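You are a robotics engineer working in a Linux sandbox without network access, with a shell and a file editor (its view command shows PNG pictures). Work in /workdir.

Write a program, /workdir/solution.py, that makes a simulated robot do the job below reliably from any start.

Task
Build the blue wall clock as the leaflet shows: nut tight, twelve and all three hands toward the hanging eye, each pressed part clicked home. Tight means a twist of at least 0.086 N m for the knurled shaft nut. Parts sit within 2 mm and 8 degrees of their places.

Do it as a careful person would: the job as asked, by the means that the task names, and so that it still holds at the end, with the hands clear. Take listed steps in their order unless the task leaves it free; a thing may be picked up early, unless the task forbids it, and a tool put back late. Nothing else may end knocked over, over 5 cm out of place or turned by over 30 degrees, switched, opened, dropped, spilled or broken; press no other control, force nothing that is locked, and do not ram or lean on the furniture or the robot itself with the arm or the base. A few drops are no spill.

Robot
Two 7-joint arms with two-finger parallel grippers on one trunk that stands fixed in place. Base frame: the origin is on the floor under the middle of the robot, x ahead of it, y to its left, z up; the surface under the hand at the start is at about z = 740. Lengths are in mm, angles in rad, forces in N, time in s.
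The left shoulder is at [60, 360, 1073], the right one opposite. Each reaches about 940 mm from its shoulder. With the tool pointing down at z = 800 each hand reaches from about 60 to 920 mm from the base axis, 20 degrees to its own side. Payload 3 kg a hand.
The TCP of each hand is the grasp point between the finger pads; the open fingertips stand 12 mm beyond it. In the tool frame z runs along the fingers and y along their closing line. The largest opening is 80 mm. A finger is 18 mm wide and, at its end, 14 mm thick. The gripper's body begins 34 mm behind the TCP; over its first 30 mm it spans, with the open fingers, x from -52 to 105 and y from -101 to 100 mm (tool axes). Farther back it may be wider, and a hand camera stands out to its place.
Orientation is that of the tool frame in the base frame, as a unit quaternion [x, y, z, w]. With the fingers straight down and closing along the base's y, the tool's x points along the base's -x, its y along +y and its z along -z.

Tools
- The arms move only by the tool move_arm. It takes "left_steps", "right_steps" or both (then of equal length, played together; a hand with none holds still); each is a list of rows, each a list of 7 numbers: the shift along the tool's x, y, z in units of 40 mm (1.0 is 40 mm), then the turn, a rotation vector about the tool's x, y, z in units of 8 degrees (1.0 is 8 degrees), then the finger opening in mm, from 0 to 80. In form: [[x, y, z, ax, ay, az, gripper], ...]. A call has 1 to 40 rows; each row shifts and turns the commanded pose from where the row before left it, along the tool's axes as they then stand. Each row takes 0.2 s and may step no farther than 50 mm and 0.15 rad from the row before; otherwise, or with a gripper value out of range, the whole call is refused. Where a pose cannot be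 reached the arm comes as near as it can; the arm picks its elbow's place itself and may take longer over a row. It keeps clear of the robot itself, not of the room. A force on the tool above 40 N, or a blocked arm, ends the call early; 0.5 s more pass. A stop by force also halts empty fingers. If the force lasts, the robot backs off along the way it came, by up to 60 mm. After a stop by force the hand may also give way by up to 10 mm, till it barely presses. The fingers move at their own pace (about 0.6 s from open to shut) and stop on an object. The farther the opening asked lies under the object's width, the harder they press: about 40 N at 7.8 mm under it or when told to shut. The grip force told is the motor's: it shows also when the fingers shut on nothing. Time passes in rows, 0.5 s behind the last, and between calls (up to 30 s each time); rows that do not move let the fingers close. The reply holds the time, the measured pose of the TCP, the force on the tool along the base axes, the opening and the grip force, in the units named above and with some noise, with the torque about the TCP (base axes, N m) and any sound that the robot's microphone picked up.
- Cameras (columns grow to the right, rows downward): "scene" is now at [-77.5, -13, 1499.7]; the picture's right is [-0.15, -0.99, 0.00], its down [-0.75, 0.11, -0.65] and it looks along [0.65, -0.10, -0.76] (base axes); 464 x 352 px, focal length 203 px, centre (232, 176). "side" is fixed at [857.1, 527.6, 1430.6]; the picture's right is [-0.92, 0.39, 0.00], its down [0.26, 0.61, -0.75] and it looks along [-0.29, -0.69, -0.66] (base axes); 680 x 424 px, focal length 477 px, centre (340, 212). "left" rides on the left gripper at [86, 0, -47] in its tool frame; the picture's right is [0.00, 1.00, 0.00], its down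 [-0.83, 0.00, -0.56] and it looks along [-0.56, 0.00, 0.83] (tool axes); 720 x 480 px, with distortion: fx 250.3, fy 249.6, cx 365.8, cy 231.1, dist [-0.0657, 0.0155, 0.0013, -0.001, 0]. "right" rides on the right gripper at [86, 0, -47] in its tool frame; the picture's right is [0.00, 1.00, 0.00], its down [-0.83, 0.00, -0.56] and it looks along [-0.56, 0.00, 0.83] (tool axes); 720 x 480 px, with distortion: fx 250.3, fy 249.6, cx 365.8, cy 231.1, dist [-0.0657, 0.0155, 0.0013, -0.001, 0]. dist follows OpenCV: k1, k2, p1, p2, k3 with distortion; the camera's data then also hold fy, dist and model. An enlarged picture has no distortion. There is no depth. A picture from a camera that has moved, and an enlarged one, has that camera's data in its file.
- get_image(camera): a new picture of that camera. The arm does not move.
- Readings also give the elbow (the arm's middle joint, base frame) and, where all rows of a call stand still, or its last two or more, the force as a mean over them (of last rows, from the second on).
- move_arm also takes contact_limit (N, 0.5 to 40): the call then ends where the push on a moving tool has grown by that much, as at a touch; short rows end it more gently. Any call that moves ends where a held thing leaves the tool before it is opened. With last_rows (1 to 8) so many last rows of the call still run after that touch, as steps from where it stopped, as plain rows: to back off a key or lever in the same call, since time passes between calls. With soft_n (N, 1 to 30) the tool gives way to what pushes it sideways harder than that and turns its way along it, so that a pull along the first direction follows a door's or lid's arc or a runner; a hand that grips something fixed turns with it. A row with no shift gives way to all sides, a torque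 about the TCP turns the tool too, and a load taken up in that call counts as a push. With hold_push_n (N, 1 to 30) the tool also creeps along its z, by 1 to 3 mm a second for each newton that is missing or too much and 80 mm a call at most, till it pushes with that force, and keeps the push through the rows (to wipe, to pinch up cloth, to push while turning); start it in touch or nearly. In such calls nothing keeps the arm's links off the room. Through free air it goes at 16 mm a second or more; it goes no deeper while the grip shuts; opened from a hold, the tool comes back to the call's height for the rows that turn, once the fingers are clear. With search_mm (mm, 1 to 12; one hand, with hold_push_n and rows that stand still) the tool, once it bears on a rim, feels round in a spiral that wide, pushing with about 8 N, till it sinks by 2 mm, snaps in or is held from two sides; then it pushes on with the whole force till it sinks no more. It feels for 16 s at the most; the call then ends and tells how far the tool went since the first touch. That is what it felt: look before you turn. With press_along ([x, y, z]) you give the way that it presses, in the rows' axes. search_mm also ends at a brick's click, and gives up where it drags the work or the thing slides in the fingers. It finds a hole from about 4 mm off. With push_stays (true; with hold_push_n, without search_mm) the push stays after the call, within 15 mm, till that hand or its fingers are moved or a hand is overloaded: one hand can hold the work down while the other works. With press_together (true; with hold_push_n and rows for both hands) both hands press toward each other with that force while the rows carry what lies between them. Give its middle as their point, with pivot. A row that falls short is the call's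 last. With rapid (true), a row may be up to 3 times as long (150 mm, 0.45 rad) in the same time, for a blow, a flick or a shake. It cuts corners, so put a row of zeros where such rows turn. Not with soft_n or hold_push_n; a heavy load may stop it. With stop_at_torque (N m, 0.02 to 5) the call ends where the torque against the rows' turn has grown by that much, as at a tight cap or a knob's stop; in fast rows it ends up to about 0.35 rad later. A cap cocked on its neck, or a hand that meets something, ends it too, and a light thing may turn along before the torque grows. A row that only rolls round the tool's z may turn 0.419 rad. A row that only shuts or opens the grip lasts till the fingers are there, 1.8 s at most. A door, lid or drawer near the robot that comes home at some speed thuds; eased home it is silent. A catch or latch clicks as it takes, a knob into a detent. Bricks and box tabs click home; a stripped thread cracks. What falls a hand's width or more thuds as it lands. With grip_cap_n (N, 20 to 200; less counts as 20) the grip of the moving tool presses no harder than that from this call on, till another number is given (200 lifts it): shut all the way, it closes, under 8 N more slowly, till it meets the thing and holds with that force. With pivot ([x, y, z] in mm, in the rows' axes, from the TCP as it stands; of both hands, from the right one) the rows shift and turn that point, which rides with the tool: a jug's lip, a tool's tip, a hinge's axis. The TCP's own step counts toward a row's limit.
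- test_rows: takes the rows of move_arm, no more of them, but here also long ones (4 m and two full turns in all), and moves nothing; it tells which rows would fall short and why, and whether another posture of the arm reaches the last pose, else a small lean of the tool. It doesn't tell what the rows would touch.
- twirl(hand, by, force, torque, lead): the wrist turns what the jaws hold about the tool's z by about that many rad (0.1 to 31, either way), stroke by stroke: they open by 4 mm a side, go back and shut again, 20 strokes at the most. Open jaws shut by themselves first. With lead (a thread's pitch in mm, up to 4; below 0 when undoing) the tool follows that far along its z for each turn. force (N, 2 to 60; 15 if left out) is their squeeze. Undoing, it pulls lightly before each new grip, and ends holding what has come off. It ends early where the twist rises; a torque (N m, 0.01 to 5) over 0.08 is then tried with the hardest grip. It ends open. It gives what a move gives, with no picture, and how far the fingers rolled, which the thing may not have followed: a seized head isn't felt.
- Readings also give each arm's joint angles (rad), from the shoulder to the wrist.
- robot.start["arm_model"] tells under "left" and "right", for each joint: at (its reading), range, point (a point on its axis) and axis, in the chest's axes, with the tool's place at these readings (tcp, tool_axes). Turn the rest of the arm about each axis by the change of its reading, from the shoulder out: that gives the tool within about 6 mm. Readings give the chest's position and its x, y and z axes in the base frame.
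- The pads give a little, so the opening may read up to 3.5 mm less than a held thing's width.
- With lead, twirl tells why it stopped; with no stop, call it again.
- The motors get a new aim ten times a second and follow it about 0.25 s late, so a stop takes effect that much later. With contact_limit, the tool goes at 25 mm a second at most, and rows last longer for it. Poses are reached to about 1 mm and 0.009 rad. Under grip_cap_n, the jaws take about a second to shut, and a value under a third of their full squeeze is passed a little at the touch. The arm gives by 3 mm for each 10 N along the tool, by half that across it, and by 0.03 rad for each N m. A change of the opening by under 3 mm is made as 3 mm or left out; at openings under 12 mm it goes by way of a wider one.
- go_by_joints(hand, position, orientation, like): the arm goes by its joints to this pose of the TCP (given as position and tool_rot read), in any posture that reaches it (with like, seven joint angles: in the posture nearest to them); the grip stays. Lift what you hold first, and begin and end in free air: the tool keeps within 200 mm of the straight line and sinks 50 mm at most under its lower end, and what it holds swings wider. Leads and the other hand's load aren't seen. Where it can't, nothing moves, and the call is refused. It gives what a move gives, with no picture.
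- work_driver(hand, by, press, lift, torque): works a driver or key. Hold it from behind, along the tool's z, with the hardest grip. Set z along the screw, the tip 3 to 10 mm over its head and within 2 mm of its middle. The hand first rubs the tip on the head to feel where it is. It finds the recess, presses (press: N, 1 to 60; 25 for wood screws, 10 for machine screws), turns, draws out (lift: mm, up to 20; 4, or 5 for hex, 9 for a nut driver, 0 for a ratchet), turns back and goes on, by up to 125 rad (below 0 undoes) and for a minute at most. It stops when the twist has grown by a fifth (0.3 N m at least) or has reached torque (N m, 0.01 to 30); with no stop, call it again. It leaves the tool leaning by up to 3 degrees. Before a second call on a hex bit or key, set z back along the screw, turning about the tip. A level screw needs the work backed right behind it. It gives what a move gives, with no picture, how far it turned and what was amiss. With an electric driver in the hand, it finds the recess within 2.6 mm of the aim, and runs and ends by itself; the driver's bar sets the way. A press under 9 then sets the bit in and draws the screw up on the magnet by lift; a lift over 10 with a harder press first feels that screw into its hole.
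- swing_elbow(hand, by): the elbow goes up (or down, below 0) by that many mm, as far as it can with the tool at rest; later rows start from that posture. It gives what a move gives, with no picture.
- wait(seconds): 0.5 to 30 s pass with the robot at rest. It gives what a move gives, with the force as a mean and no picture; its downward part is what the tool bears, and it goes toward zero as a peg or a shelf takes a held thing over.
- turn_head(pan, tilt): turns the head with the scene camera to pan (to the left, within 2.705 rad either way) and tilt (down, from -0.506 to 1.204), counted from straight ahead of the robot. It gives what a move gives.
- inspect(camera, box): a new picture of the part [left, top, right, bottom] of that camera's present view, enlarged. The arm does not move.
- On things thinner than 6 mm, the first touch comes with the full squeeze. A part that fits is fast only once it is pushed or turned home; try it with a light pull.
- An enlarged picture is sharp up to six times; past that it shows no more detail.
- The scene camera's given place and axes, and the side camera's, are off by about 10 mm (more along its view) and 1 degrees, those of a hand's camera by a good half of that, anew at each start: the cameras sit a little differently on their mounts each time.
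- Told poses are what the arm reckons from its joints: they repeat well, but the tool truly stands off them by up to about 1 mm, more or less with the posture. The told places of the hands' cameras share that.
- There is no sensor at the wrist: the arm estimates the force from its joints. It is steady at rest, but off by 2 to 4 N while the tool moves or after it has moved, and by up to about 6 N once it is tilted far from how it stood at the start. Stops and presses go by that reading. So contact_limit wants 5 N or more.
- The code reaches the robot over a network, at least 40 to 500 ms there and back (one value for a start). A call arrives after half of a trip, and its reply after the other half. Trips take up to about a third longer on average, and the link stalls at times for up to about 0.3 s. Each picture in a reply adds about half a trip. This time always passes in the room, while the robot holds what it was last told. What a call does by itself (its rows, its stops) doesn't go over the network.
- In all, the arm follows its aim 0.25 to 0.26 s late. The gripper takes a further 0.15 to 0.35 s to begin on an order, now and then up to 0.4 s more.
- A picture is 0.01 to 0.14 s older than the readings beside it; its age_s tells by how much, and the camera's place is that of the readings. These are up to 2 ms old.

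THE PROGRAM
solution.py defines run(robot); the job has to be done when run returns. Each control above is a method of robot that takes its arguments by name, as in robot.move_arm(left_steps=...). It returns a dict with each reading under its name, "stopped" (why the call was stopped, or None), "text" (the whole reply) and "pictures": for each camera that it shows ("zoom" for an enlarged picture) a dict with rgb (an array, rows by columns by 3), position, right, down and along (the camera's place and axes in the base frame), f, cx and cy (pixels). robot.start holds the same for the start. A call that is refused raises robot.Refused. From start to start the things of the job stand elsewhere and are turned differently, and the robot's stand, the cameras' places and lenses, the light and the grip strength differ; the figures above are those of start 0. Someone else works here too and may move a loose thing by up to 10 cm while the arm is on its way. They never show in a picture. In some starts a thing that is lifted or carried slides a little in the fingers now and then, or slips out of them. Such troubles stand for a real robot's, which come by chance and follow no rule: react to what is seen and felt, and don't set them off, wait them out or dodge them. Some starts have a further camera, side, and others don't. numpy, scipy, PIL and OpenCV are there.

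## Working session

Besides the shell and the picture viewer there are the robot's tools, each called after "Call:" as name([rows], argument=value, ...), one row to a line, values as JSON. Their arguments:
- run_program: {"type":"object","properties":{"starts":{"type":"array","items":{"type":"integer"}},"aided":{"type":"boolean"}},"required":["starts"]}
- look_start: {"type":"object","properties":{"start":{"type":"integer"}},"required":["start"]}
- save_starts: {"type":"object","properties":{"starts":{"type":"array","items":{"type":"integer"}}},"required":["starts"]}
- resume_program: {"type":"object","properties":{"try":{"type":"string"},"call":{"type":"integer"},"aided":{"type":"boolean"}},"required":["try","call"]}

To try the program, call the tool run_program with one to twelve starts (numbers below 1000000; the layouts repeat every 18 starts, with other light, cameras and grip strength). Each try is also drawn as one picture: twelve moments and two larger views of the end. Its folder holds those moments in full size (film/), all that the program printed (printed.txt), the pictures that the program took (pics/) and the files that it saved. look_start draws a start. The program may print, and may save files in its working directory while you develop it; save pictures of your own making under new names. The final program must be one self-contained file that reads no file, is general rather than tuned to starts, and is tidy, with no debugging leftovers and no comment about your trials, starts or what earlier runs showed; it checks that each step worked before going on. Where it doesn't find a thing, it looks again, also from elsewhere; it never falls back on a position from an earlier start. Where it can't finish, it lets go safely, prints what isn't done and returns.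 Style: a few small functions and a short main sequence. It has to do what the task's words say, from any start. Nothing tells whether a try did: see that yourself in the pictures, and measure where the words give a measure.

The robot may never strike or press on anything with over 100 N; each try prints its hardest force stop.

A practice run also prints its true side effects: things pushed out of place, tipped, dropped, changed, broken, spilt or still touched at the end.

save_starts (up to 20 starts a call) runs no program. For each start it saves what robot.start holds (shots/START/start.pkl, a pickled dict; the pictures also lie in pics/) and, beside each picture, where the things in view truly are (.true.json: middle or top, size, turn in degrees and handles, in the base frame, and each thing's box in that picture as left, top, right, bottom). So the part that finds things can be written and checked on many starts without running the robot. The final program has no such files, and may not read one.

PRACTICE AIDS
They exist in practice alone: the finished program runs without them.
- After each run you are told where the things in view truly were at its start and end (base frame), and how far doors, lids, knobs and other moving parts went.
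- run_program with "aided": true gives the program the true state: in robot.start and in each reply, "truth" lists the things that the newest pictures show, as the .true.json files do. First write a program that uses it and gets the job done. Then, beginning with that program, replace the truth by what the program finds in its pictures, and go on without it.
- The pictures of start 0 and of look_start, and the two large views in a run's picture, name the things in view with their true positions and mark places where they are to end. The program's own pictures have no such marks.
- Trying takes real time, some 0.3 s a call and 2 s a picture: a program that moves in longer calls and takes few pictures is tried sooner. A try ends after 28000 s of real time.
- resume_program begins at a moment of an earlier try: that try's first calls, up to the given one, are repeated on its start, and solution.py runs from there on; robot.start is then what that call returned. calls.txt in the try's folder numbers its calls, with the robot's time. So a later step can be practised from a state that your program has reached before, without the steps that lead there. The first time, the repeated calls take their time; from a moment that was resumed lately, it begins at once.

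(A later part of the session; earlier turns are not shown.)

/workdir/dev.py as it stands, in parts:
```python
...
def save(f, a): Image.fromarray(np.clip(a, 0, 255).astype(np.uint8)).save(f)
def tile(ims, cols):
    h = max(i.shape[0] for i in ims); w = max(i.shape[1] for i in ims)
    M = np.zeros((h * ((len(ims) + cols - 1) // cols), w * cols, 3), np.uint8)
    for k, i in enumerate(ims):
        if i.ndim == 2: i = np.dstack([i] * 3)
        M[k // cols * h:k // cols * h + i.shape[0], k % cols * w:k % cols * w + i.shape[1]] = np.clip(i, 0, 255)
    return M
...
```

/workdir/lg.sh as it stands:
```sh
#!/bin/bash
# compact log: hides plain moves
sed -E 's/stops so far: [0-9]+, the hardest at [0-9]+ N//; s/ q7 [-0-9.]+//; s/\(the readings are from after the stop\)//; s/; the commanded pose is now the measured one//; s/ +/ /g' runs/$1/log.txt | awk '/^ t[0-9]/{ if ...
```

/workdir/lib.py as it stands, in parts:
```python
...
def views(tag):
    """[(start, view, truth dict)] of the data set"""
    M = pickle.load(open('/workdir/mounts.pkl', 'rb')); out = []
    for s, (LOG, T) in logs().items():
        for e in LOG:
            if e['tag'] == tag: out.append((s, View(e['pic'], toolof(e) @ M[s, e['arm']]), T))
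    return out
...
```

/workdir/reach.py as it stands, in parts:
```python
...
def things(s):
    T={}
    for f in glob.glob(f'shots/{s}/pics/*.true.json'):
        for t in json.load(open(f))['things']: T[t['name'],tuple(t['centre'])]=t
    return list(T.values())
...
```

```bash
cd /workdir && cat xh.py x4.py x5.py; cat dev.py ov.py
```

```text
def true_pose(robot, name, dy=0, dz=0, k=0):
    t = [t for t in robot.start['truth'] if t['name'] == name][k]
    return pose(*t['centre'][:2], t['foot_top_z'][0], t['yaw']) @ pose(y=dy, z=dz)
FLIP = pose(pitch=180)
def see(A, model, guess, radius, tag, within=(3, 3, 0), slack=(2, 2, 1.5, 0, 0, 2), turns=(0,), more=(), at=(0,0,0)):
    v = A.look(carry(guess, at), radius)
    m, q = locate(v, model, guess, within, slack, turns)
    if more: m, q = fit([(u, model) for u in (v, *more)], m, slack, 1)
    say(tag, ps(m), q, 'in hand', ps(inv(A.tool @ FLIP) @ m)); show(v, model, m, tag)
    return m, v
def pick(A, model, m, G, width, radius, tag, slack=(2, 2, 1.5, 0, 0, 2), cap=200, at=(0,0,0), over=25):
    """G: tool in the part's frame"""
    say('==== pick', tag)
    A.opening = width
    A.travel(raised(m @ G, over + 45) @ pose(x=-50)); m, v1 = see(A, model, m, radius, tag + '1', slack=slack, at=at)
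    A.move(raised(m @ G, over)); m, v2 = see(A, model, m, radius, tag + '2', more=[v1], slack=slack, at=at, within=(1, 1, 0))
    A.settle(raised(m @ G, 0)); A.grip(0, grip_cap_n=cap); A.stay(.6)
    m, v = see(A, model, m, radius, tag + '3', slack=(2, 2, .05, *slack[3:]), at=at, within=(1, 1, 0))
    g = inv(A.tool) @ m
    A.move(raised(A.aim, 6), step=3); A.move(raised(A.aim, 40))
    m, v = see(A, model, A.tool @ g, radius, tag + '4', slack=(2, 2, .05, 2, 2, slack[5]), at=at, within=(1, 1, 0))
    return inv(A.tool) @ m
def upright(m): return tool_down(m[:3, 3], yaw_of(m))
def bring(A, grasp, target, dz):
    goal = raised(target, dz) @ inv(grasp)
    if lean_of(goal) < 1.5:
        goal = upright(goal); goal = pose(*(raised(target, dz)[:3, 3] - (goal @ grasp)[:3, 3])) @ goal
    return goal
def off(A, grasp, target, tag=''): say('   offset', tag, ps(inv(target) @ A.tool @ grasp))
def lower(A, grasp, target, dz, to=-1.5, pushes=(), limit=6):
    A.settle(bring(A, grasp, target, dz), grasp[:3, 3]); off(A, grasp, target, 'above')
    A.move(raised(A.aim, to - dz), step=1, contact_limit=limit); off(A, grasp, target, 'touch')
    for n in pushes:
        A.stay(1, hold_push_n=n); off(A, grasp, target, n); A.aim = A.tool.copy()
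        if 'heard' in A.reply['text']: break
def leave(A, gap=5, up=40):
    A.grip(A.width + 2 + gap); A.move(raised(A.aim, up), step=20)
def start(robot):
    A = Arm(robot, 'left'); R = Arm(robot, 'right')
    R.move(tool_down((450, -450, 1000), 0))
    say('cal', A.calibrate(), ps(inv(CAMERA) @ A.mount))
    return A
def keep(A, **kw): pickle.dump(dict(kw, mount=A.mount, opening=A.opening), open('state.pkl', 'wb'))
def resume(robot, run, layout):
    import os
    S = pickle.load(open(f'/workdir/runs/{run}/state.pkl', 'rb'))
    robot.start = dict(robot.wait(seconds=.5), pictures=pickle.load(open(f'/workdir/shots/{layout}/start.pkl', 'rb'))['pictures'], truth=S['truth'])
    A = Arm(robot, 'left'); A.mount = S['mount']; A.opening = S['opening']
    return A, S
def leave(A, gap=5, up=45):
    A.grip(A.width + 2 + gap); A.move(raised(A.aim, up), step=25); A.aim = tool_down(A.tool[:3, 3], yaw_of(A.tool))
def feel(A, grasp, target, dz, n, search=2, secs=1):
    A.settle(bring(A, grasp, target, dz), grasp[:3, 3]); off(A, grasp, target, 'above')
    A.stay(secs, hold_push_n=n, search_mm=search); off(A, grasp, target, 'felt'); A.aim = A.tool.copy()
ROUND = (2, 2, 1.5, 0, 0, 0)
def pick(A, model, m, G, width, radius, tag, slack=(2, 2, 1.5, 0, 0, 2), cap=200, at=(0,0,0), over=25):
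    say('==== pick', tag)
    A.opening = width
    A.travel(raised(m @ G, over + 25) @ pose(x=-60)); m, v1 = see(A, model, m, radius, tag + '1', slack=slack, at=at)
    A.move(raised(m @ G, over - 8)); m, v2 = see(A, model, m, radius, tag + '2', more=[v1], slack=slack, at=at, within=(1, 1, 0))
    A.settle(raised(m @ G, 0)); A.grip(0, grip_cap_n=cap); A.stay(.6)
    m, v = see(A, model, m, radius, tag + '3', slack=(2, 2, .05, *slack[3:]), at=at, within=(1, 1, 0))
    g = inv(A.tool) @ m
    A.move(raised(A.aim, 8), step=3); A.move(raised(A.aim, 40))
    m, v = see(A, model, A.tool @ g, radius, tag + '4', slack=(2, 2, .05, 0, 0, slack[5]), at=at, within=(1, 1, 0))
    return inv(A.tool) @ m
def dial_from(A, dial, tag, yaw=90, z=110, x=-20):
    A.travel(raised(dial @ pose(yaw=yaw) @ FLIP, z) @ pose(x=x))
    return see(A, dial_edges, dial, 75, tag, slack=(2, 2, 2, 0, 0, 2))[0]
def tr(A, name):
    rep = A.robot.get_image(camera=A.side)
    say('TRUTH', [(t['name'][:12], t['centre'], t['yaw'], t['tilt'], t['foot_top_z']) for t in rep.get('truth', []) if any(n in t['name'] for n in name.split())])
def press(A, grasp, target, levels=(8, 15, 25, 35, 40)):
    """plain rows down, force by force"""
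    for n in levels:
        more = n - A.force[2]
        if more < 2: continue
        A.move(raised(A.aim, -more * .3 - (1 if n < 40 else 4)), step=1.5 if n < 40 else 2); off(A, grasp, target, n)
        if 'snap' in A.reply['text'] or 'click' in A.reply['text']: return True
def unload(A):
    A.move(raised(A.aim, max(0, A.force[2] - 2) * .3), step=4)
def run(robot):
    A, S = resume(robot, '011_start12', 12)
    dial = level(S['dial']); g = S['g']; tr(A, 'nut brass')
    for k in range(2):
        A.read(robot.twirl(hand='left', by=25, lead=.75, torque=0.13)); off(A, g, dial, 'twirl'); say(A.reply['left_moment']); tr(A, 'nut brass case')
        if 'rolled: 2' not in A.reply['text']: break
    A.aim = A.tool.copy(); A.opening = 28; see(A, nut_edges, A.tool @ g, 20, 'nut6', slack=ROUND); leave(A, 0)
    dial = dial_from(A, dial, 'dialD'); 
    dial = see(A, dial_edges, dial, 75, 'dialD', within=(8, 8, 0), turns=range(-40, 20, 3))[0]
    keep(A, dial=dial, truth=S['truth'])
    studs = [t for t in S['truth'] if t['name'] == 'hour stud']
    for k, (hour, yaw, dx) in enumerate(((0, 0, -4.5), (180, 0, 4.5), (90, -90, 4.5), (-90, -90, -4.5))):
        s = pose(*studs[k]['centre'][:2], 767)
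        g = pick(A, stud_edges, s, pose(dx, 0, 7) @ FLIP, 22, 14, f'stud{k}', slack=ROUND)
        seat = lambda: dial @ pose(yaw=hour) @ pose(0, 51.05, 6, 90 - hour + yaw)
        dial = dial_from(A, dial, f'dialE{k}', 90 + yaw, 70, -30)
        A.travel(bring(A, g, seat(), 30), 810); A.move(bring(A, g, seat(), 12))
        dial, v = see(A, dial_edges, dial, 60, f'dialF{k}', within=(1, 1, 0))
        if k % 2 == 0: lower(A, g, seat(), 7.5, to=0, limit=8)
        else: feel(A, g, seat(), 7.5, 8)
        press(A, g, seat()); unload(A); leave(A, 2)
        s, v = see(A, stud_edges, seat(), 20, f'stud{k}5', slack=ROUND); say('stud in seat', ps(inv(seat()) @ s))
    tr(A, 'stud dial')
    keep(A, dial=dial, truth=S['truth'])
def sync(A): A.aim = A.tool.copy()
def leave(A, gap=5, up=45):
    A.grip(A.width + 2 + gap); A.move(raised(A.aim, up), step=25); sync(A)
def run(robot):
    A, S = resume(robot, '011_start12', 12)
    dial = level(S['dial']); g = S['g']
    rep = A.read(robot.twirl(hand='left', by=15, lead=.8)); say(rep['text'], {k: v for k, v in rep.items() if k not in ('text', 'truth', 'pictures')}); tr(A, 'nut case')
    sync(A); A.opening = 28
    n = A.tool @ g
    A.travel(tool_down(A.tool[:3, 3], 75), 0); sync(A)
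    A.grip(0, grip_cap_n=200); A.stay(.6); A.stay(1, hold_push_n=20); say('M', A.reply['left_moment'])
    roll = lambda deg: [0, 0, 0, 0, 0, deg / 8, 0]
    for k in range(9):
        A.play([roll(4)] * 5 + [roll(0)] * 3, hold_push_n=20, stop_at_torque=.12); say('M', A.reply['left_moment']); tr(A, 'shaft case')
        if A.reply['stopped']: break
    for k in range(3):
        A.read(robot.wait(seconds=1)); say('M wait', A.reply['left_moment'])
        A.play([roll(1)] * 5 + [roll(0)] * 3, hold_push_n=20); say('M', A.reply['left_moment']); tr(A, 'shaft case')
    sync(A); leave(A, 8)
    dial = dial_from(A, dial, 'dialD')
    dial = see(A, dial_edges, dial, 75, 'dialD', within=(8, 8, 0), turns=range(-60, 30, 3))[0]
    keep(A, dial=dial, truth=S['truth'])
    robot.start['truth'] = S['truth']
    for name, model, dy, width, z, tcp in (('short clock hand', short_edges, -15, 24, 7.3, 12.2), ('long clock hand', long_edges, -23.5, 24, 10.9, 12.4), ('sweep hand', sweep_edges, -19, 22, 14.3, 12.4)):
        tag = name.split()[0]
        h = true_pose(robot, name, dy)
        g = pick(A, model, h, pose(z=tcp, yaw=90) @ FLIP, width, 40, tag, at=(0, 15, 0))
        dial = dial_from(A, dial, 'dialE' + tag, 90, 80, -40)
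        seat = dial @ pose(z=z)
        feel(A, g, seat, 16.5 - z + 3, 8, 3); see(A, model, A.tool @ g, 20, tag + '5')
        press(A, g, seat); see(A, model, A.tool @ g, 20, tag + '6'); unload(A); leave(A, 3, 25)
        h, v = see(A, model, seat, 40, tag + '7', at=(0, 15, 0), slack=(.01, .01, 2, 0, 0, 3), within=(0, 0, 3)); say('hand in seat', ps(inv(seat) @ h))
        tr(A, 'hand dial')
    keep(A, dial=dial, truth=S['truth'])
    b = true_pose(robot, 'glazed clock bezel')
    if abs(wrap(yaw_of(b) + 90)) > 90: b = b @ pose(yaw=180)
    g = pick(A, bezel_edges, b, pose(-78.5, 0, 15) @ FLIP, 20, 95, 'bezel')
    b, v = see(A, bezel_edges, A.tool @ g, 95, 'bezel5', slack=(2, 2, 2, 3, 3, 2)); g = inv(A.tool) @ b
    seat = dial @ pose(z=9)
    A.travel(bring(A, g, seat, 70), 880); see(A, dial_edges, dial, 75, 'dialG')
    lower(A, g, seat, 20, to=-6, limit=8); see(A, bezel_edges, A.tool @ g, 95, 'bezel6', slack=(2, 2, 2, 3, 3, 2)); leave(A, 4); tr(A, 'bezel dial')
    A.opening = 60; A.travel(dial @ pose(z=50, yaw=90) @ FLIP); see(A, bezel_edges, seat, 95, 'bezel7', within=(2, 2, 8), slack=(2, 2, 2, 3, 3, 2))
    A.move(raised(A.aim, -25), step=2, contact_limit=6); tip = pose(z=12); off(A, tip, dial, 'tip')
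    press(A, tip, dial); unload(A); A.move(raised(A.aim, 100)); see(A, bezel_edges, seat, 95, 'bezel8', within=(2, 2, 8), slack=(2, 2, 2, 3, 3, 2)); tr(A, 'bezel dial hand')
import numpy as np, cv2, pickle, json, glob, math
from scipy.spatial.transform import Rotation as Rot
from scipy.optimize import least_squares
from PIL import Image
np.set_printoptions(precision=3, suppress=True, linewidth=160)
def loadpic(f):
    d = json.load(open(f.replace('.png', '.json')))
    d = {k: (np.array(v) if isinstance(v, list) else v) for k, v in d.items()}
    d['rgb'] = np.array(Image.open(f).convert('RGB')); return d
def save(f, a): Image.fromarray(np.clip(a, 0, 255).astype(np.uint8)).save(f)
def tile(ims, cols):
    h = max(i.shape[0] for i in ims); w = max(i.shape[1] for i in ims)
    M = np.zeros((h * ((len(ims) + cols - 1) // cols), w * cols, 3), np.uint8)
    for k, i in enumerate(ims):
        if i.ndim == 2: i = np.dstack([i] * 3)
        M[k // cols * h:k // cols * h + i.shape[0], k % cols * w:k % cols * w + i.shape[1]] = np.clip(i, 0, 255)
    return M
def logs():
    out = {}
    for f in sorted(glob.glob('/workdir/runs/007_start*/log.pkl')):
        out[int(f.split('start')[1].split('/')[0])] = pickle.load(open(f, 'rb'))
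    return out
import sys,glob
from dev import *
run=sys.argv[1]; cols=int(sys.argv[2]); sc=float(sys.argv[3]); fs=[]
for p in sys.argv[4:]: fs+=sorted(glob.glob(f'runs/{run}/{p}'))
save('/tmp/a.png',tile([cv2.resize(np.array(Image.open(f).convert('RGB')),None,fx=sc,fy=sc,interpolation=cv2.INTER_AREA) for f in fs],cols))
```

View /workdir/start0/pics/000_side.png

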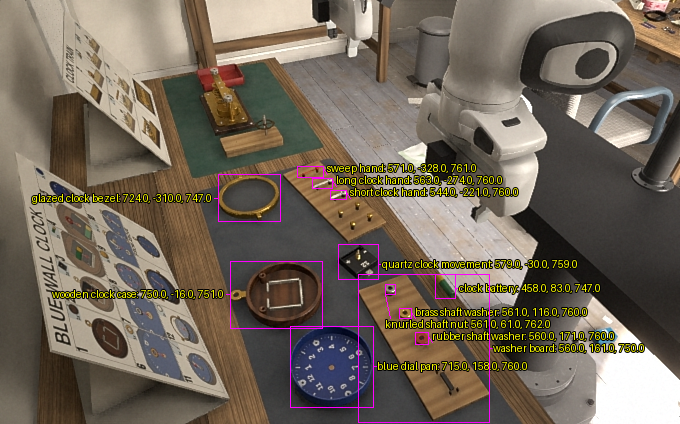

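View /workdir/start0/pics/000_left.png

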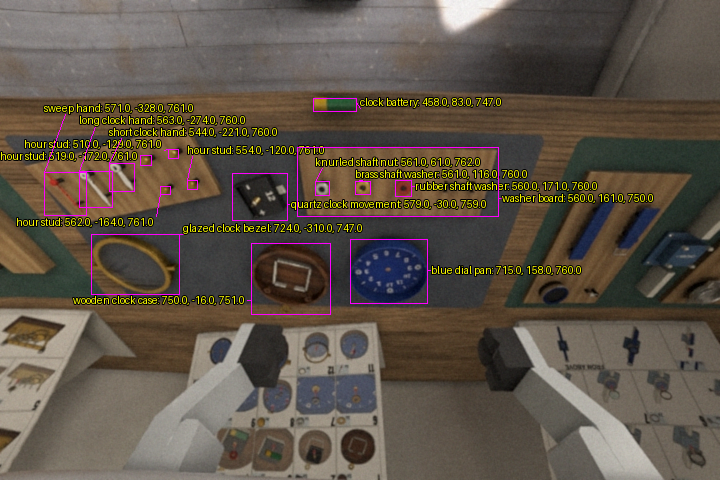

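```bash
cd /workdir && cat reach.py t20.py; python3 - <<'E'
import json,glob
T={}
for f in glob.glob('/workdir/shots/0/pics/*.true.json'):
    for t in json.load(open(f))['things']: T[t['name'],tuple(t['centre'])]=t
for t in T.values(): print({k:v for k,v in t.items() if k!='box'})
E
ls runs; ./lg.sh 011_start12 | head -150
```

```text
from lib import *
S={'L':np.array([60,360.]),'R':np.array([60,-360.])}
ims=[]
def things(s):
    T={}
    for f in glob.glob(f'shots/{s}/pics/*.true.json'):
        for t in json.load(open(f))['things']: T[t['name'],tuple(t['centre'])]=t
    return list(T.values())
if __name__=='__main__':
  for s in range(18):
    T=things(s); g=lambda n:[t for t in T if t['name']==n][0]
    P=lambda t,x=0,y=0:carry(pose(*t['centre'],t['yaw']),(x,y,0))[:2]
    case=g('wooden clock case'); c=P(case,0,-13.5)
    d=lambda a,*pts:max(norm(p-S[a]) for p in pts)
    out={}
    for n,dy in (('quartz clock movement',-5),('clock battery',0),('knurled shaft nut',0),('short clock hand',-15),('long clock hand',-23),('sweep hand',-19)):
        out[n.split()[0]]=min((round(d(a,P(g(n),0,dy),c)),a) for a in S)
    st=[P(t) for t in T if t['name']=='hour stud']
    out['stud']=min((round(max(d(a,*st),d(a,*[P(case,x,y-13.5) for x,y in((47,0),(-47,0),(0,47),(0,-47))]))),a) for a in S)
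    out['dial']=min((round(d(a,P(g('blue dial pan'),63*math.cos(t),63*math.sin(t)),P(case,63*math.cos(t),63*math.sin(t)-13.5))),a) for a in S for t in np.arange(0,6.28,.1))
    out['bezel']=min((round(d(a,P(g('glazed clock bezel'),u,0),P(case,v,-13.5))),a) for a in S for u in(75,-75) for v in (75,-75))
    print(s,c.round(),' '.join(f'{k}:{v[0]}{v[1]}'+('!' if v[0]>775 else '') for k,v in out.items()))
    im=np.full((300,480,3),255,np.uint8); Q=lambda p:(int((560-p[1])*.45),int((930-p[0])*.45))
    for a in S: cv2.circle(im,Q(S[a]),int(775*.45),(255,150,150))
    for t in T:
        w,h=t['size'][0]/2,t['size'][1]/2
        if 'case' in t['name']: cv2.circle(im,Q(c),int(68*.45),(120,60,0),2); cv2.circle(im,Q(P(t,0,72)),5,(120,60,0),2)
        elif 'dial pan' in t['name']: cv2.circle(im,Q(P(t)),int(64*.45),(0,0,255),1)
        elif 'bezel' in t['name']: cv2.circle(im,Q(P(t)),int(67*.45),(200,160,0),1); cv2.line(im,Q(P(t,83)),Q(P(t,-83)),(200,160,0))
        else: cv2.polylines(im,[np.array([Q(P(t,x,y)) for x,y in((w,h),(-w,h),(-w,-h),(w,-h))])],True,(0,0,0))
    cv2.putText(im,str(s),(5,20),0,.7,(255,0,0),2); cv2.rectangle(im,(0,0),(479,299),(0,0,0)); ims.append(im)
  save('/tmp/a.png',tile(ims,4))
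from lib import *
import time, types, sys
P=lambda size,rest,top,rnd,*patches: types.SimpleNamespace(size=size,rest=rest,top=top,round=rnd,patches=patches)
S={'wooden clock case':(-13.5,P(97,740,752,1,patch(BROWN,64))),
'blue dial pan':(0,P(80,754,760,1,patch(BLUE,62))),
'glazed clock bezel':(0,P(84,740,752,1,patch(BRASS,67,60))),
'quartz clock movement':(-5,P(45,740,757,0,patch(BLACK,27),patch(WHITE,4,0,(-2,21),(2,21)),patch(WHITE,4,0,(0,33),(0,33)),patch(WHITE,3,0,(21,-4),(21,-4)),patch(WHITE,2.5,0,(-21.5,-3),(-21.5,-3)))),
'clock battery':(0,P(27,747,750,0,patch(LEAF,6,0,(-19,0),(5,0)),patch(BRASS,6,0,(17,0),(18,0)))),
'rubber shaft washer':(0,P(12,759,760,1,patch(SCARLET,10.5,4.5))),
'brass shaft washer':(0,P(11,759,760,1,patch(BRASS,9.5,4.5),patch(WHITE,9.5,4.5))),
'knurled shaft nut':(0,P(10,759,764,1,patch(WHITE,8.5,4.3))),
'hour stud':(0,P(8,767,767,1,patch(BRASS,5),patch(WHITE,5))),
'short clock hand':(-15,P(36,759,760,0,patch(WHITE,3.5,0,(0,7),(0,28)),patch(WHITE,6,2.5))),
'long clock hand':(-23.5,P(53,759,760,0,patch(WHITE,2.6,0,(0,7),(0,46)),patch(WHITE,5.3,2))),
'sweep hand':(-19,P(57,759,761,0,patch(SCARLET,1.3,0,(0,-12),(0,48)),patch(SCARLET,4.3)))}
V=views('surveyz')
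for n,(dy,p) in S.items():
    out=[]; t0=time.time()
    for s,v,T in V:
        ms=[pose(*t['centre'],t['yaw'])@pose(y=dy) for t in T if t['name']==n]
        ms=[m for m in ms if abs(m[1,3]-v.eye[1])<280]
        if not ms: continue
        C=likely_poses(v,p,np.array([560,v.eye[1]]),320)
        d=[min(norm(c[:2,3]-m[:2,3]) for m in ms) for _,c in C]
        k=[i for i,x in enumerate(d) if x<13]; bad=[sc for (sc,_),x in zip(C,d) if x>=13]
        out.append(f'{k[-1]-len(k)+1}:{C[k[-1]][0]:.2f}/{(bad+[0])[0]:.2f}({max(d[i] for i in k):.0f})' if k else f'MISS{s}')
    print(n[:12],f'{(time.time()-t0)/len(out):.1f}s',' '.join(out))
{'name': 'wooden clock case', 'centre': [750.0, -16.0, 751.0], 'size': [136.0, 163.0, 23.0], 'yaw': -106.0, 'tilt': 0, 'foot_top_z': [740.0, 763.0]}
{'name': 'rubber shaft washer', 'centre': [560.0, 171.0, 760.0], 'size': [21.0, 21.0, 2.0], 'yaw': -90.0, 'tilt': 0, 'foot_top_z': [759.0, 761.0]}
{'name': 'blue dial pan', 'centre': [715.0, 158.0, 760.0], 'size': [128.0, 128.0, 28.0], 'yaw': -83.0, 'tilt': 0, 'foot_top_z': [746.0, 774.0]}
{'name': 'brass shaft washer', 'centre': [561.0, 116.0, 760.0], 'size': [19.0, 19.0, 1.0], 'yaw': -90.0, 'tilt': 0, 'foot_top_z': [759.0, 760.0]}
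{'name': 'quartz clock movement', 'centre': [579.0, -30.0, 759.0], 'size': [56.0, 66.0, 37.0], 'yaw': 17.0, 'tilt': 0, 'foot_top_z': [740.0, 777.0]}
{'name': 'clock battery', 'centre': [458.0, 83.0, 747.0], 'size': [50.0, 14.0, 14.0], 'yaw': -90.0, 'tilt': 0, 'foot_top_z': [740.0, 754.0]}
{'name': 'knurled shaft nut', 'centre': [561.0, 61.0, 762.0], 'size': [17.0, 17.0, 6.0], 'yaw': -90.0, 'tilt': 0, 'foot_top_z': [759.0, 764.0]}
{'name': 'hour stud', 'centre': [554.0, -120.0, 761.0], 'size': [11.0, 11.0, 11.0], 'yaw': -79.0, 'tilt': 0, 'foot_top_z': [756.0, 767.0]}
{'name': 'hour stud', 'centre': [510.0, -129.0, 761.0], 'size': [11.0, 11.0, 11.0], 'yaw': -79.0, 'tilt': 0, 'foot_top_z': [756.0, 767.0]}
{'name': 'hour stud', 'centre': [562.0, -164.0, 761.0], 'size': [11.0, 11.0, 11.0], 'yaw': -79.0, 'tilt': 0, 'foot_top_z': [756.0, 767.0]}
{'name': 'hour stud', 'centre': [519.0, -172.0, 761.0], 'size': [11.0, 11.0, 11.0], 'yaw': -79.0, 'tilt': 0, 'foot_top_z': [756.0, 767.0]}
{'name': 'short clock hand', 'centre': [544.0, -221.0, 760.0], 'size': [11.0, 41.0, 3.0], 'yaw': -79.0, 'tilt': 0, 'foot_top_z': [759.0, 762.0]}
{'name': 'long clock hand', 'centre': [563.0, -274.0, 760.0], 'size': [10.0, 57.0, 3.0], 'yaw': -79.0, 'tilt': 0, 'foot_top_z': [759.0, 762.0]}
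{'name': 'sweep hand', 'centre': [571.0, -328.0, 761.0], 'size': [9.0, 70.0, 4.0], 'yaw': -79.0, 'tilt': 0, 'foot_top_z': [759.0, 763.0]}
{'name': 'glazed clock bezel', 'centre': [724.0, -310.0, 747.0], 'size': [166.0, 134.0, 14.0], 'yaw': -89.0, 'tilt': 0, 'foot_top_z': [740.0, 755.0]}
{'name': 'washer board', 'centre': [560.0, 161.0, 750.0], 'size': [260.0, 100.0, 21.0], 'yaw': -90.0, 'tilt': 0, 'foot_top_z': [740.0, 761.0]}
002_start1
003_start0
004_start0
005_start0
006_start1
006_start2
006_start3
006_start4
007_start18
007_start19
007_start22
007_start24
007_start26
007_start27
007_start33
007_start35
008_start16
008_start9
009_start12
009_start7
010_start12
010_start7
011_start12
012_start12
013_start12
014_start7
==== pick brass
brass1 [420.16 243.43 758.96 | -88.0 -0.0 -0.0] 0.98 in hand [-59.46 -0.27 -61.66 | -90.1 -0.5 0.1]
brass2 [420.31 243.66 759.49 | -88.0 -0.0 -0.0] 0.6 in hand [1.03 -0.81 -28.50 | -90.1 -0.5 0.1]
brass3 [420.77 243.85 759.48 | -88.0 -0.0 -0.0] 0.69 in hand [1.00 0.03 -9.72 | -90.1 -0.5 0.1]
brass4 [419.82 244.00 807.47 | -88.0 0.1 0.1] 0.62 in hand [0.94 -0.01 -9.72 | -90.2 -0.4 0.2]
dialA [592.34 95.45 765.88 | -76.0 -0.0 0.0] 0.98 in hand [-29.95 0.14 -69.85 | -90.1 -0.5 0.0]
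 offset above [-0.54 -0.32 17.20 | -0.1 0.1 0.3] w18.6/0 g21 F [-0.2 -0.5 1.2] 
 t203.1 l [590.60 98.20 777.80 | 12.9 -0.1 0.5] w18.6/0 g21 F [ 0.9 -0.3 5.5] the left tool went since the first touch: [-1.6, 2.4, 0.0] | 
 offset felt [-3.14 -0.08 2.20 | -1.3 0.1 0.3]
brass5 [594.21 99.15 766.40 | -77.3 0.1 0.3] 0.57 in hand [3.76 0.04 -11.39 | -90.3 -0.3 0.4]
brass6 [591.56 98.86 765.08 | -76.0 -0.0 0.0] 0.88 in hand [2.57 -0.18 -56.11 | -90.0 -0.4 0.1]
brass in dial [-3.50 0.06 -0.79 | -0.0 -0.0 -0.0]
==== pick nut
nut1 [421.98 188.30 760.69 | -88.0 0.0 0.0] 1.0 in hand [-61.14 -1.32 -61.75 | -90.0 -0.2 0.0]
nut2 [421.76 188.79 759.52 | -88.0 0.0 0.0] 0.61 in hand [0.55 -0.65 -31.98 | -90.0 -0.2 0.0]
nut3 [422.57 188.90 759.53 | -88.0 0.0 0.0] 0.85 in hand [0.79 0.02 -13.17 | -90.0 -0.2 0.0]
nut4 [422.35 187.92 807.94 | -88.1 0.1 0.0] 0.74 in hand [0.96 0.04 -13.16 | -90.1 -0.1 0.1]
dialB [590.93 98.17 765.73 | -75.2 -0.0 0.0] 0.99 in hand [-31.24 2.50 -69.65 | -89.4 -0.5 0.1]
 offset above [-0.70 0.55 17.00 | -0.2 0.4 0.0] w16.3/0 g43 F [0. 0.1 0.3] 
 t246.5 l [590.40 97.50 782.90 | 13.6 -0.2 0.3] w16.3/0 g44 F [-2.9 -1.8 9.4] the left tool went since the first touch: [-0.3, -0.8, -1.7] | 
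 offset felt [0.42 0.32 4.01 | -1.3 0.2 0.2]
nut5 [592.96 98.16 770.36 | -76.5 0.2 0.2] 0.71 in hand [2.61 0.01 -12.55 | -90.1 0.1 0.1]
 offset twirl [0.64 -1.66 2.79 | 179.4 -0.8 -0.6] w26.8/0 g0 F [ 0.3 -0.4 0.2] | fingers rolled: 6.301 | strokes: 3
[0.01, 0.16, -0.37]
nut6 [588.79 96.90 769.83 | 104.2 -0.8 -0.6] 0.64 in hand [1.68 0.04 -11.85 | -90.2 -0.2 0.1]
nut in dial [0.68 -2.39 4.10 | 179.4 -0.8 -0.6]
dialC [590.52 97.16 765.81 | -75.6 -0.0 -0.0] 0.97 in hand [-0.01 0.27 -15.89 | 90.0 -0.6 -0.7]
 offset twirl [-0.23 -2.89 2.39 | 177.8 -0.8 -0.6] w27.7/0 g0 F [-0.2 -0.3 1.4] | fingers rolled: 6.301 | strokes: 4
[-0.04, 0.04, -0.42]
nut6 [590.32 98.16 770.56 | 102.7 -0.8 -0.6] 0.69 in hand [-1.36 -0.02 -10.76 | -90.1 -0.2 0.1]
nut in dial [-0.15 -0.59 4.83 | 177.8 -0.8 -0.6]
dialC [589.66 97.76 766.02 | -77.8 -0.0 -0.0] 0.97 in hand [-0.57 0.27 -15.29 | 89.4 -0.6 -0.7]
 offset twirl [-0.55 -3.47 1.59 | 176.8 -0.6 -0.8] w27.7/0 g0 F [-0.9 0.4 0.3] | fingers rolled: 6.301 | strokes: 4
[-0.07, -0.02, -0.34]
nut6 [587.51 97.77 768.40 | 101.6 -0.6 -0.8] 0.64 in hand [0.91 0.08 -12.08 | -90.1 -0.1 0.2]
nut in dial [-0.50 -3.41 2.67 | 176.8 -0.6 -0.8]
dialC [589.14 97.96 765.94 | -79.3 -0.0 -0.0] 0.96 in hand [-0.68 0.25 -14.57 | 88.9 -0.5 -1.0]
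```

View /workdir/start0/pics/000_scene.png

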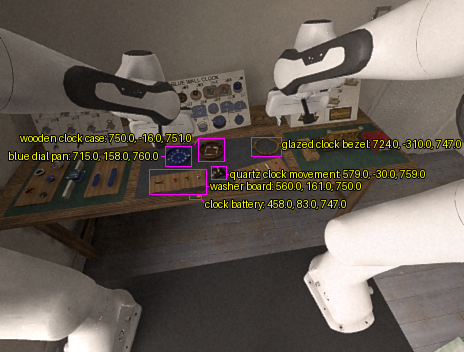

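```bash
cd /workdir && python3 - <<'E'
from lib import *
V=views('surveyz')
ims=[]
for s,v,T in V[:6]:
    ims.append(cv2.resize(v.rgb,(720,480)))
save('/tmp/a.png',tile(ims,2))
print([ (s,v.eye.round()) for s,v,T in V])
E
ls runs/00[2-5]*/ | head -60; ls pics
```

```text
[(18, array([ 487.,  299., 1129.])), (18, array([ 490., -257., 1122.])), (19, array([ 493.,  290., 1113.])), (19, array([ 492., -263., 1135.])), (22, array([ 486.,  290., 1140.])), (22, array([ 487., -253., 1133.])), (24, array([ 488.,  283., 1118.])), (24, array([ 489., -261., 1131.])), (26, array([ 489.,  290., 1120.])), (26, array([ 493., -261., 1127.])), (27, array([ 494.,  297., 1130.])), (27, array([ 494., -262., 1135.])), (33, array([ 493.,  288., 1121.])), (33, array([ 487., -264., 1134.])), (35, array([ 488.,  296., 1136.])), (35, array([ 489., -256., 1123.]))]
runs/002_start1/:
pics

runs/003_start0/:
calls.txt
film
film.png
pics
printed.txt
solution.py

runs/004_start0/:
calls.txt
film
film.png
pics
printed.txt
solution.py

runs/005_start0/:
calls.txt
film
film.png
log.pkl
pics
printed.txt
solution.py
```

View /tmp/a.png

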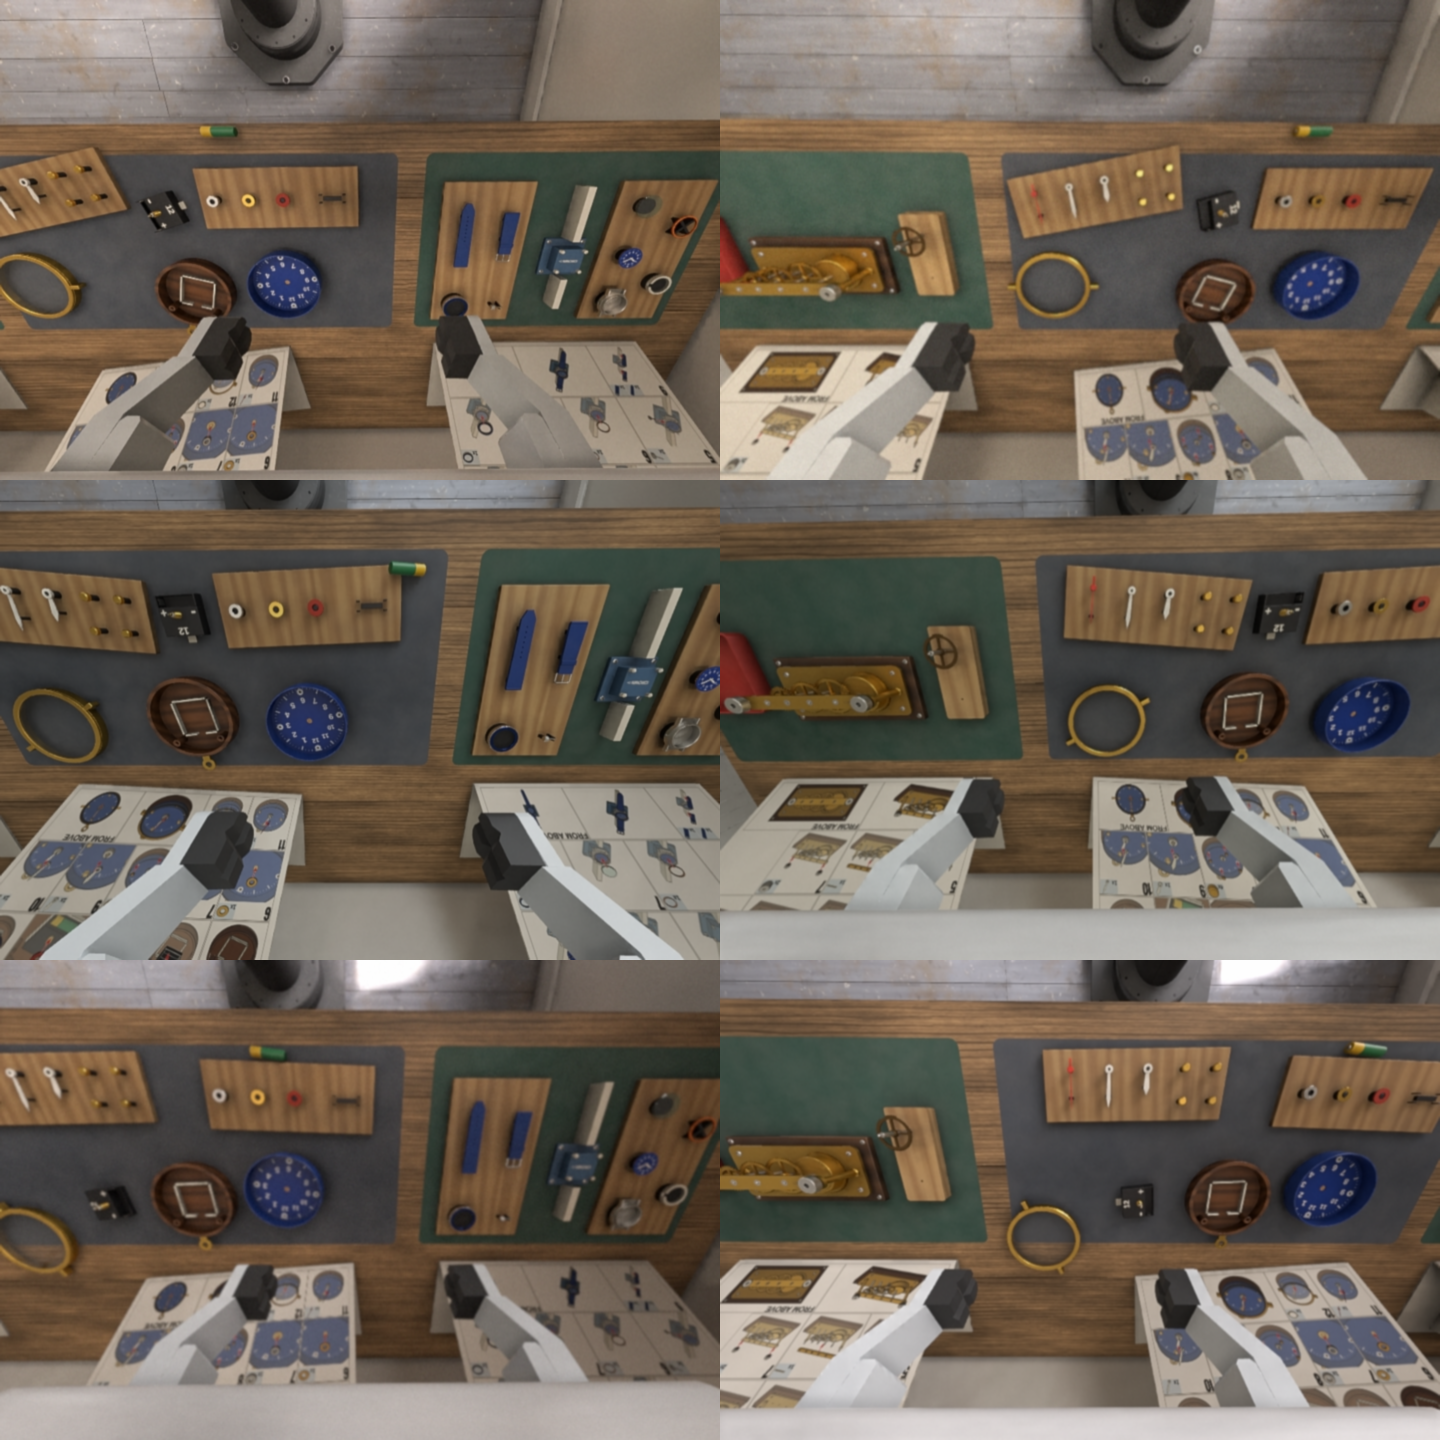

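```bash
cd /workdir && python3 reach.py && python3 - <<'E'
from reach import *
for s in range(18):
    T=things(s)
    print(s,[(t['centre'],t['yaw'],t['tilt'],t['foot_top_z']) for t in T if 'battery' in t['name']], [(t['centre'],t['yaw']) for t in T if 'washer board' in t['name']])
E
```

```text
0 [737. -12.] quartz:761R clock:761R knurled:761R short:761R long:761R sweep:761R stud:796R! dial:710L bezel:712R
1 [631.   8.] quartz:670L clock:670L knurled:670L short:670L long:674L sweep:679R stud:708L dial:607L bezel:650R
2 [687. 211.] quartz:645L clock:645L knurled:645L short:645L long:645L sweep:645L stud:691L dial:655L bezel:704L
3 [558.   9.] quartz:609L clock:609L knurled:609L short:619R long:619R sweep:619R stud:650L dial:546L bezel:573R
4 [633.  -3.] quartz:675R clock:675R knurled:675R short:675R long:675R sweep:675R stud:716R dial:615L bezel:642R
5 [716. 135.] quartz:693L clock:693L knurled:693L short:693L long:693L sweep:712L stud:738L dial:630L bezel:779R!
6 [730.  86.] quartz:724L clock:724L knurled:724L short:724L long:724L sweep:724L stud:761L dial:662L bezel:774L
7 [583.  45.] quartz:610L clock:610L knurled:610L short:610L long:642L sweep:662R stud:655L dial:547L bezel:604R
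8 [679. 128.] quartz:661L clock:661L knurled:661L short:661L long:661L sweep:661L stud:707L dial:598L bezel:753L
9 [688.  27.] quartz:710L clock:710L knurled:710L short:710L long:710L sweep:710L stud:749L dial:647L bezel:711R
10 [786.  24.] quartz:799L! clock:799L! knurled:799L! short:799L! long:799L! sweep:809L! stud:843L! dial:736L bezel:787R!
11 [752.  63.] quartz:753L clock:753L knurled:753L short:753L long:770L sweep:811R! stud:795L! dial:690L bezel:772L
12 [594.  97.] quartz:595L clock:595L knurled:595L short:595L long:606L sweep:655L stud:632L dial:532L bezel:615L
13 [736. 118.] quartz:718L clock:718L knurled:718L short:718L long:718L sweep:718L stud:764L dial:655L bezel:778R!
14 [713. 145.] quartz:687L clock:687L knurled:687L short:687L long:687L sweep:696L stud:729L dial:624L bezel:774L
15 [626. -44.] quartz:648R clock:695L knurled:648R short:648R long:648R sweep:648R stud:690R dial:632L bezel:662R
16 [576. 167.] quartz:551L clock:551L knurled:551L short:551L long:594L sweep:640L stud:595L dial:518L bezel:620L
17 [728. 108.] quartz:714L clock:714L knurled:714L short:714L long:714L sweep:723L stud:757L dial:651L bezel:776R!
0 [([458.0, 83.0, 747.0], -90.0, 0, [740.0, 754.0])] [([560.0, 161.0, 750.0], -90.0)]
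1 [([416.0, 348.0, 754.0], 90.0, 18, [739.0, 769.0])] []
2 [([567.0, 469.0, 747.0], 160.0, 0, [740.0, 754.0])] []
3 [([321.0, 297.0, 747.0], 7.0, 0, [740.0, 754.0])] []
4 [([403.0, 152.0, 747.0], -97.0, 0, [740.0, 754.0])] []
5 [([588.0, 513.0, 747.0], 81.0, 0, [740.0, 754.0])] [([549.0, 333.0, 750.0], -87.0)]
6 [([597.0, 397.0, 756.0], 13.0, 11, [748.0, 764.0])] []
7 [([323.0, 342.0, 747.0], 23.0, 0, [740.0, 754.0])] []
8 [([385.0, 504.0, 747.0], -161.0, 0, [740.0, 754.0])] [([444.0, 391.0, 750.0], -100.0)]
9 [([426.0, 389.0, 747.0], -97.0, 0, [740.0, 754.0])] [([503.0, 255.0, 750.0], -80.0)]
10 [([553.0, 271.0, 756.0], -83.0, 11, [748.0, 764.0])] []
11 [([595.0, 170.0, 756.0], -90.0, 0, [749.0, 763.0])] [([549.0, 220.0, 750.0], -80.0)]
12 [([374.0, 274.0, 756.0], 109.0, 0, [749.0, 763.0])] []
13 [([601.0, 507.0, 747.0], -140.0, 0, [740.0, 754.0])] [([555.0, 336.0, 750.0], -93.0)]
14 [([604.0, 460.0, 747.0], -176.0, 0, [740.0, 754.0])] []
15 [([559.0, 321.0, 747.0], 39.0, 29, [737.0, 757.0])] []
16 [([332.0, 238.0, 747.0], 108.0, 0, [740.0, 754.0])] []
17 [([482.0, 390.0, 753.0], -10.0, 13, [740.0, 765.0])] [([542.0, 342.0, 750.0], -98.0)]
```

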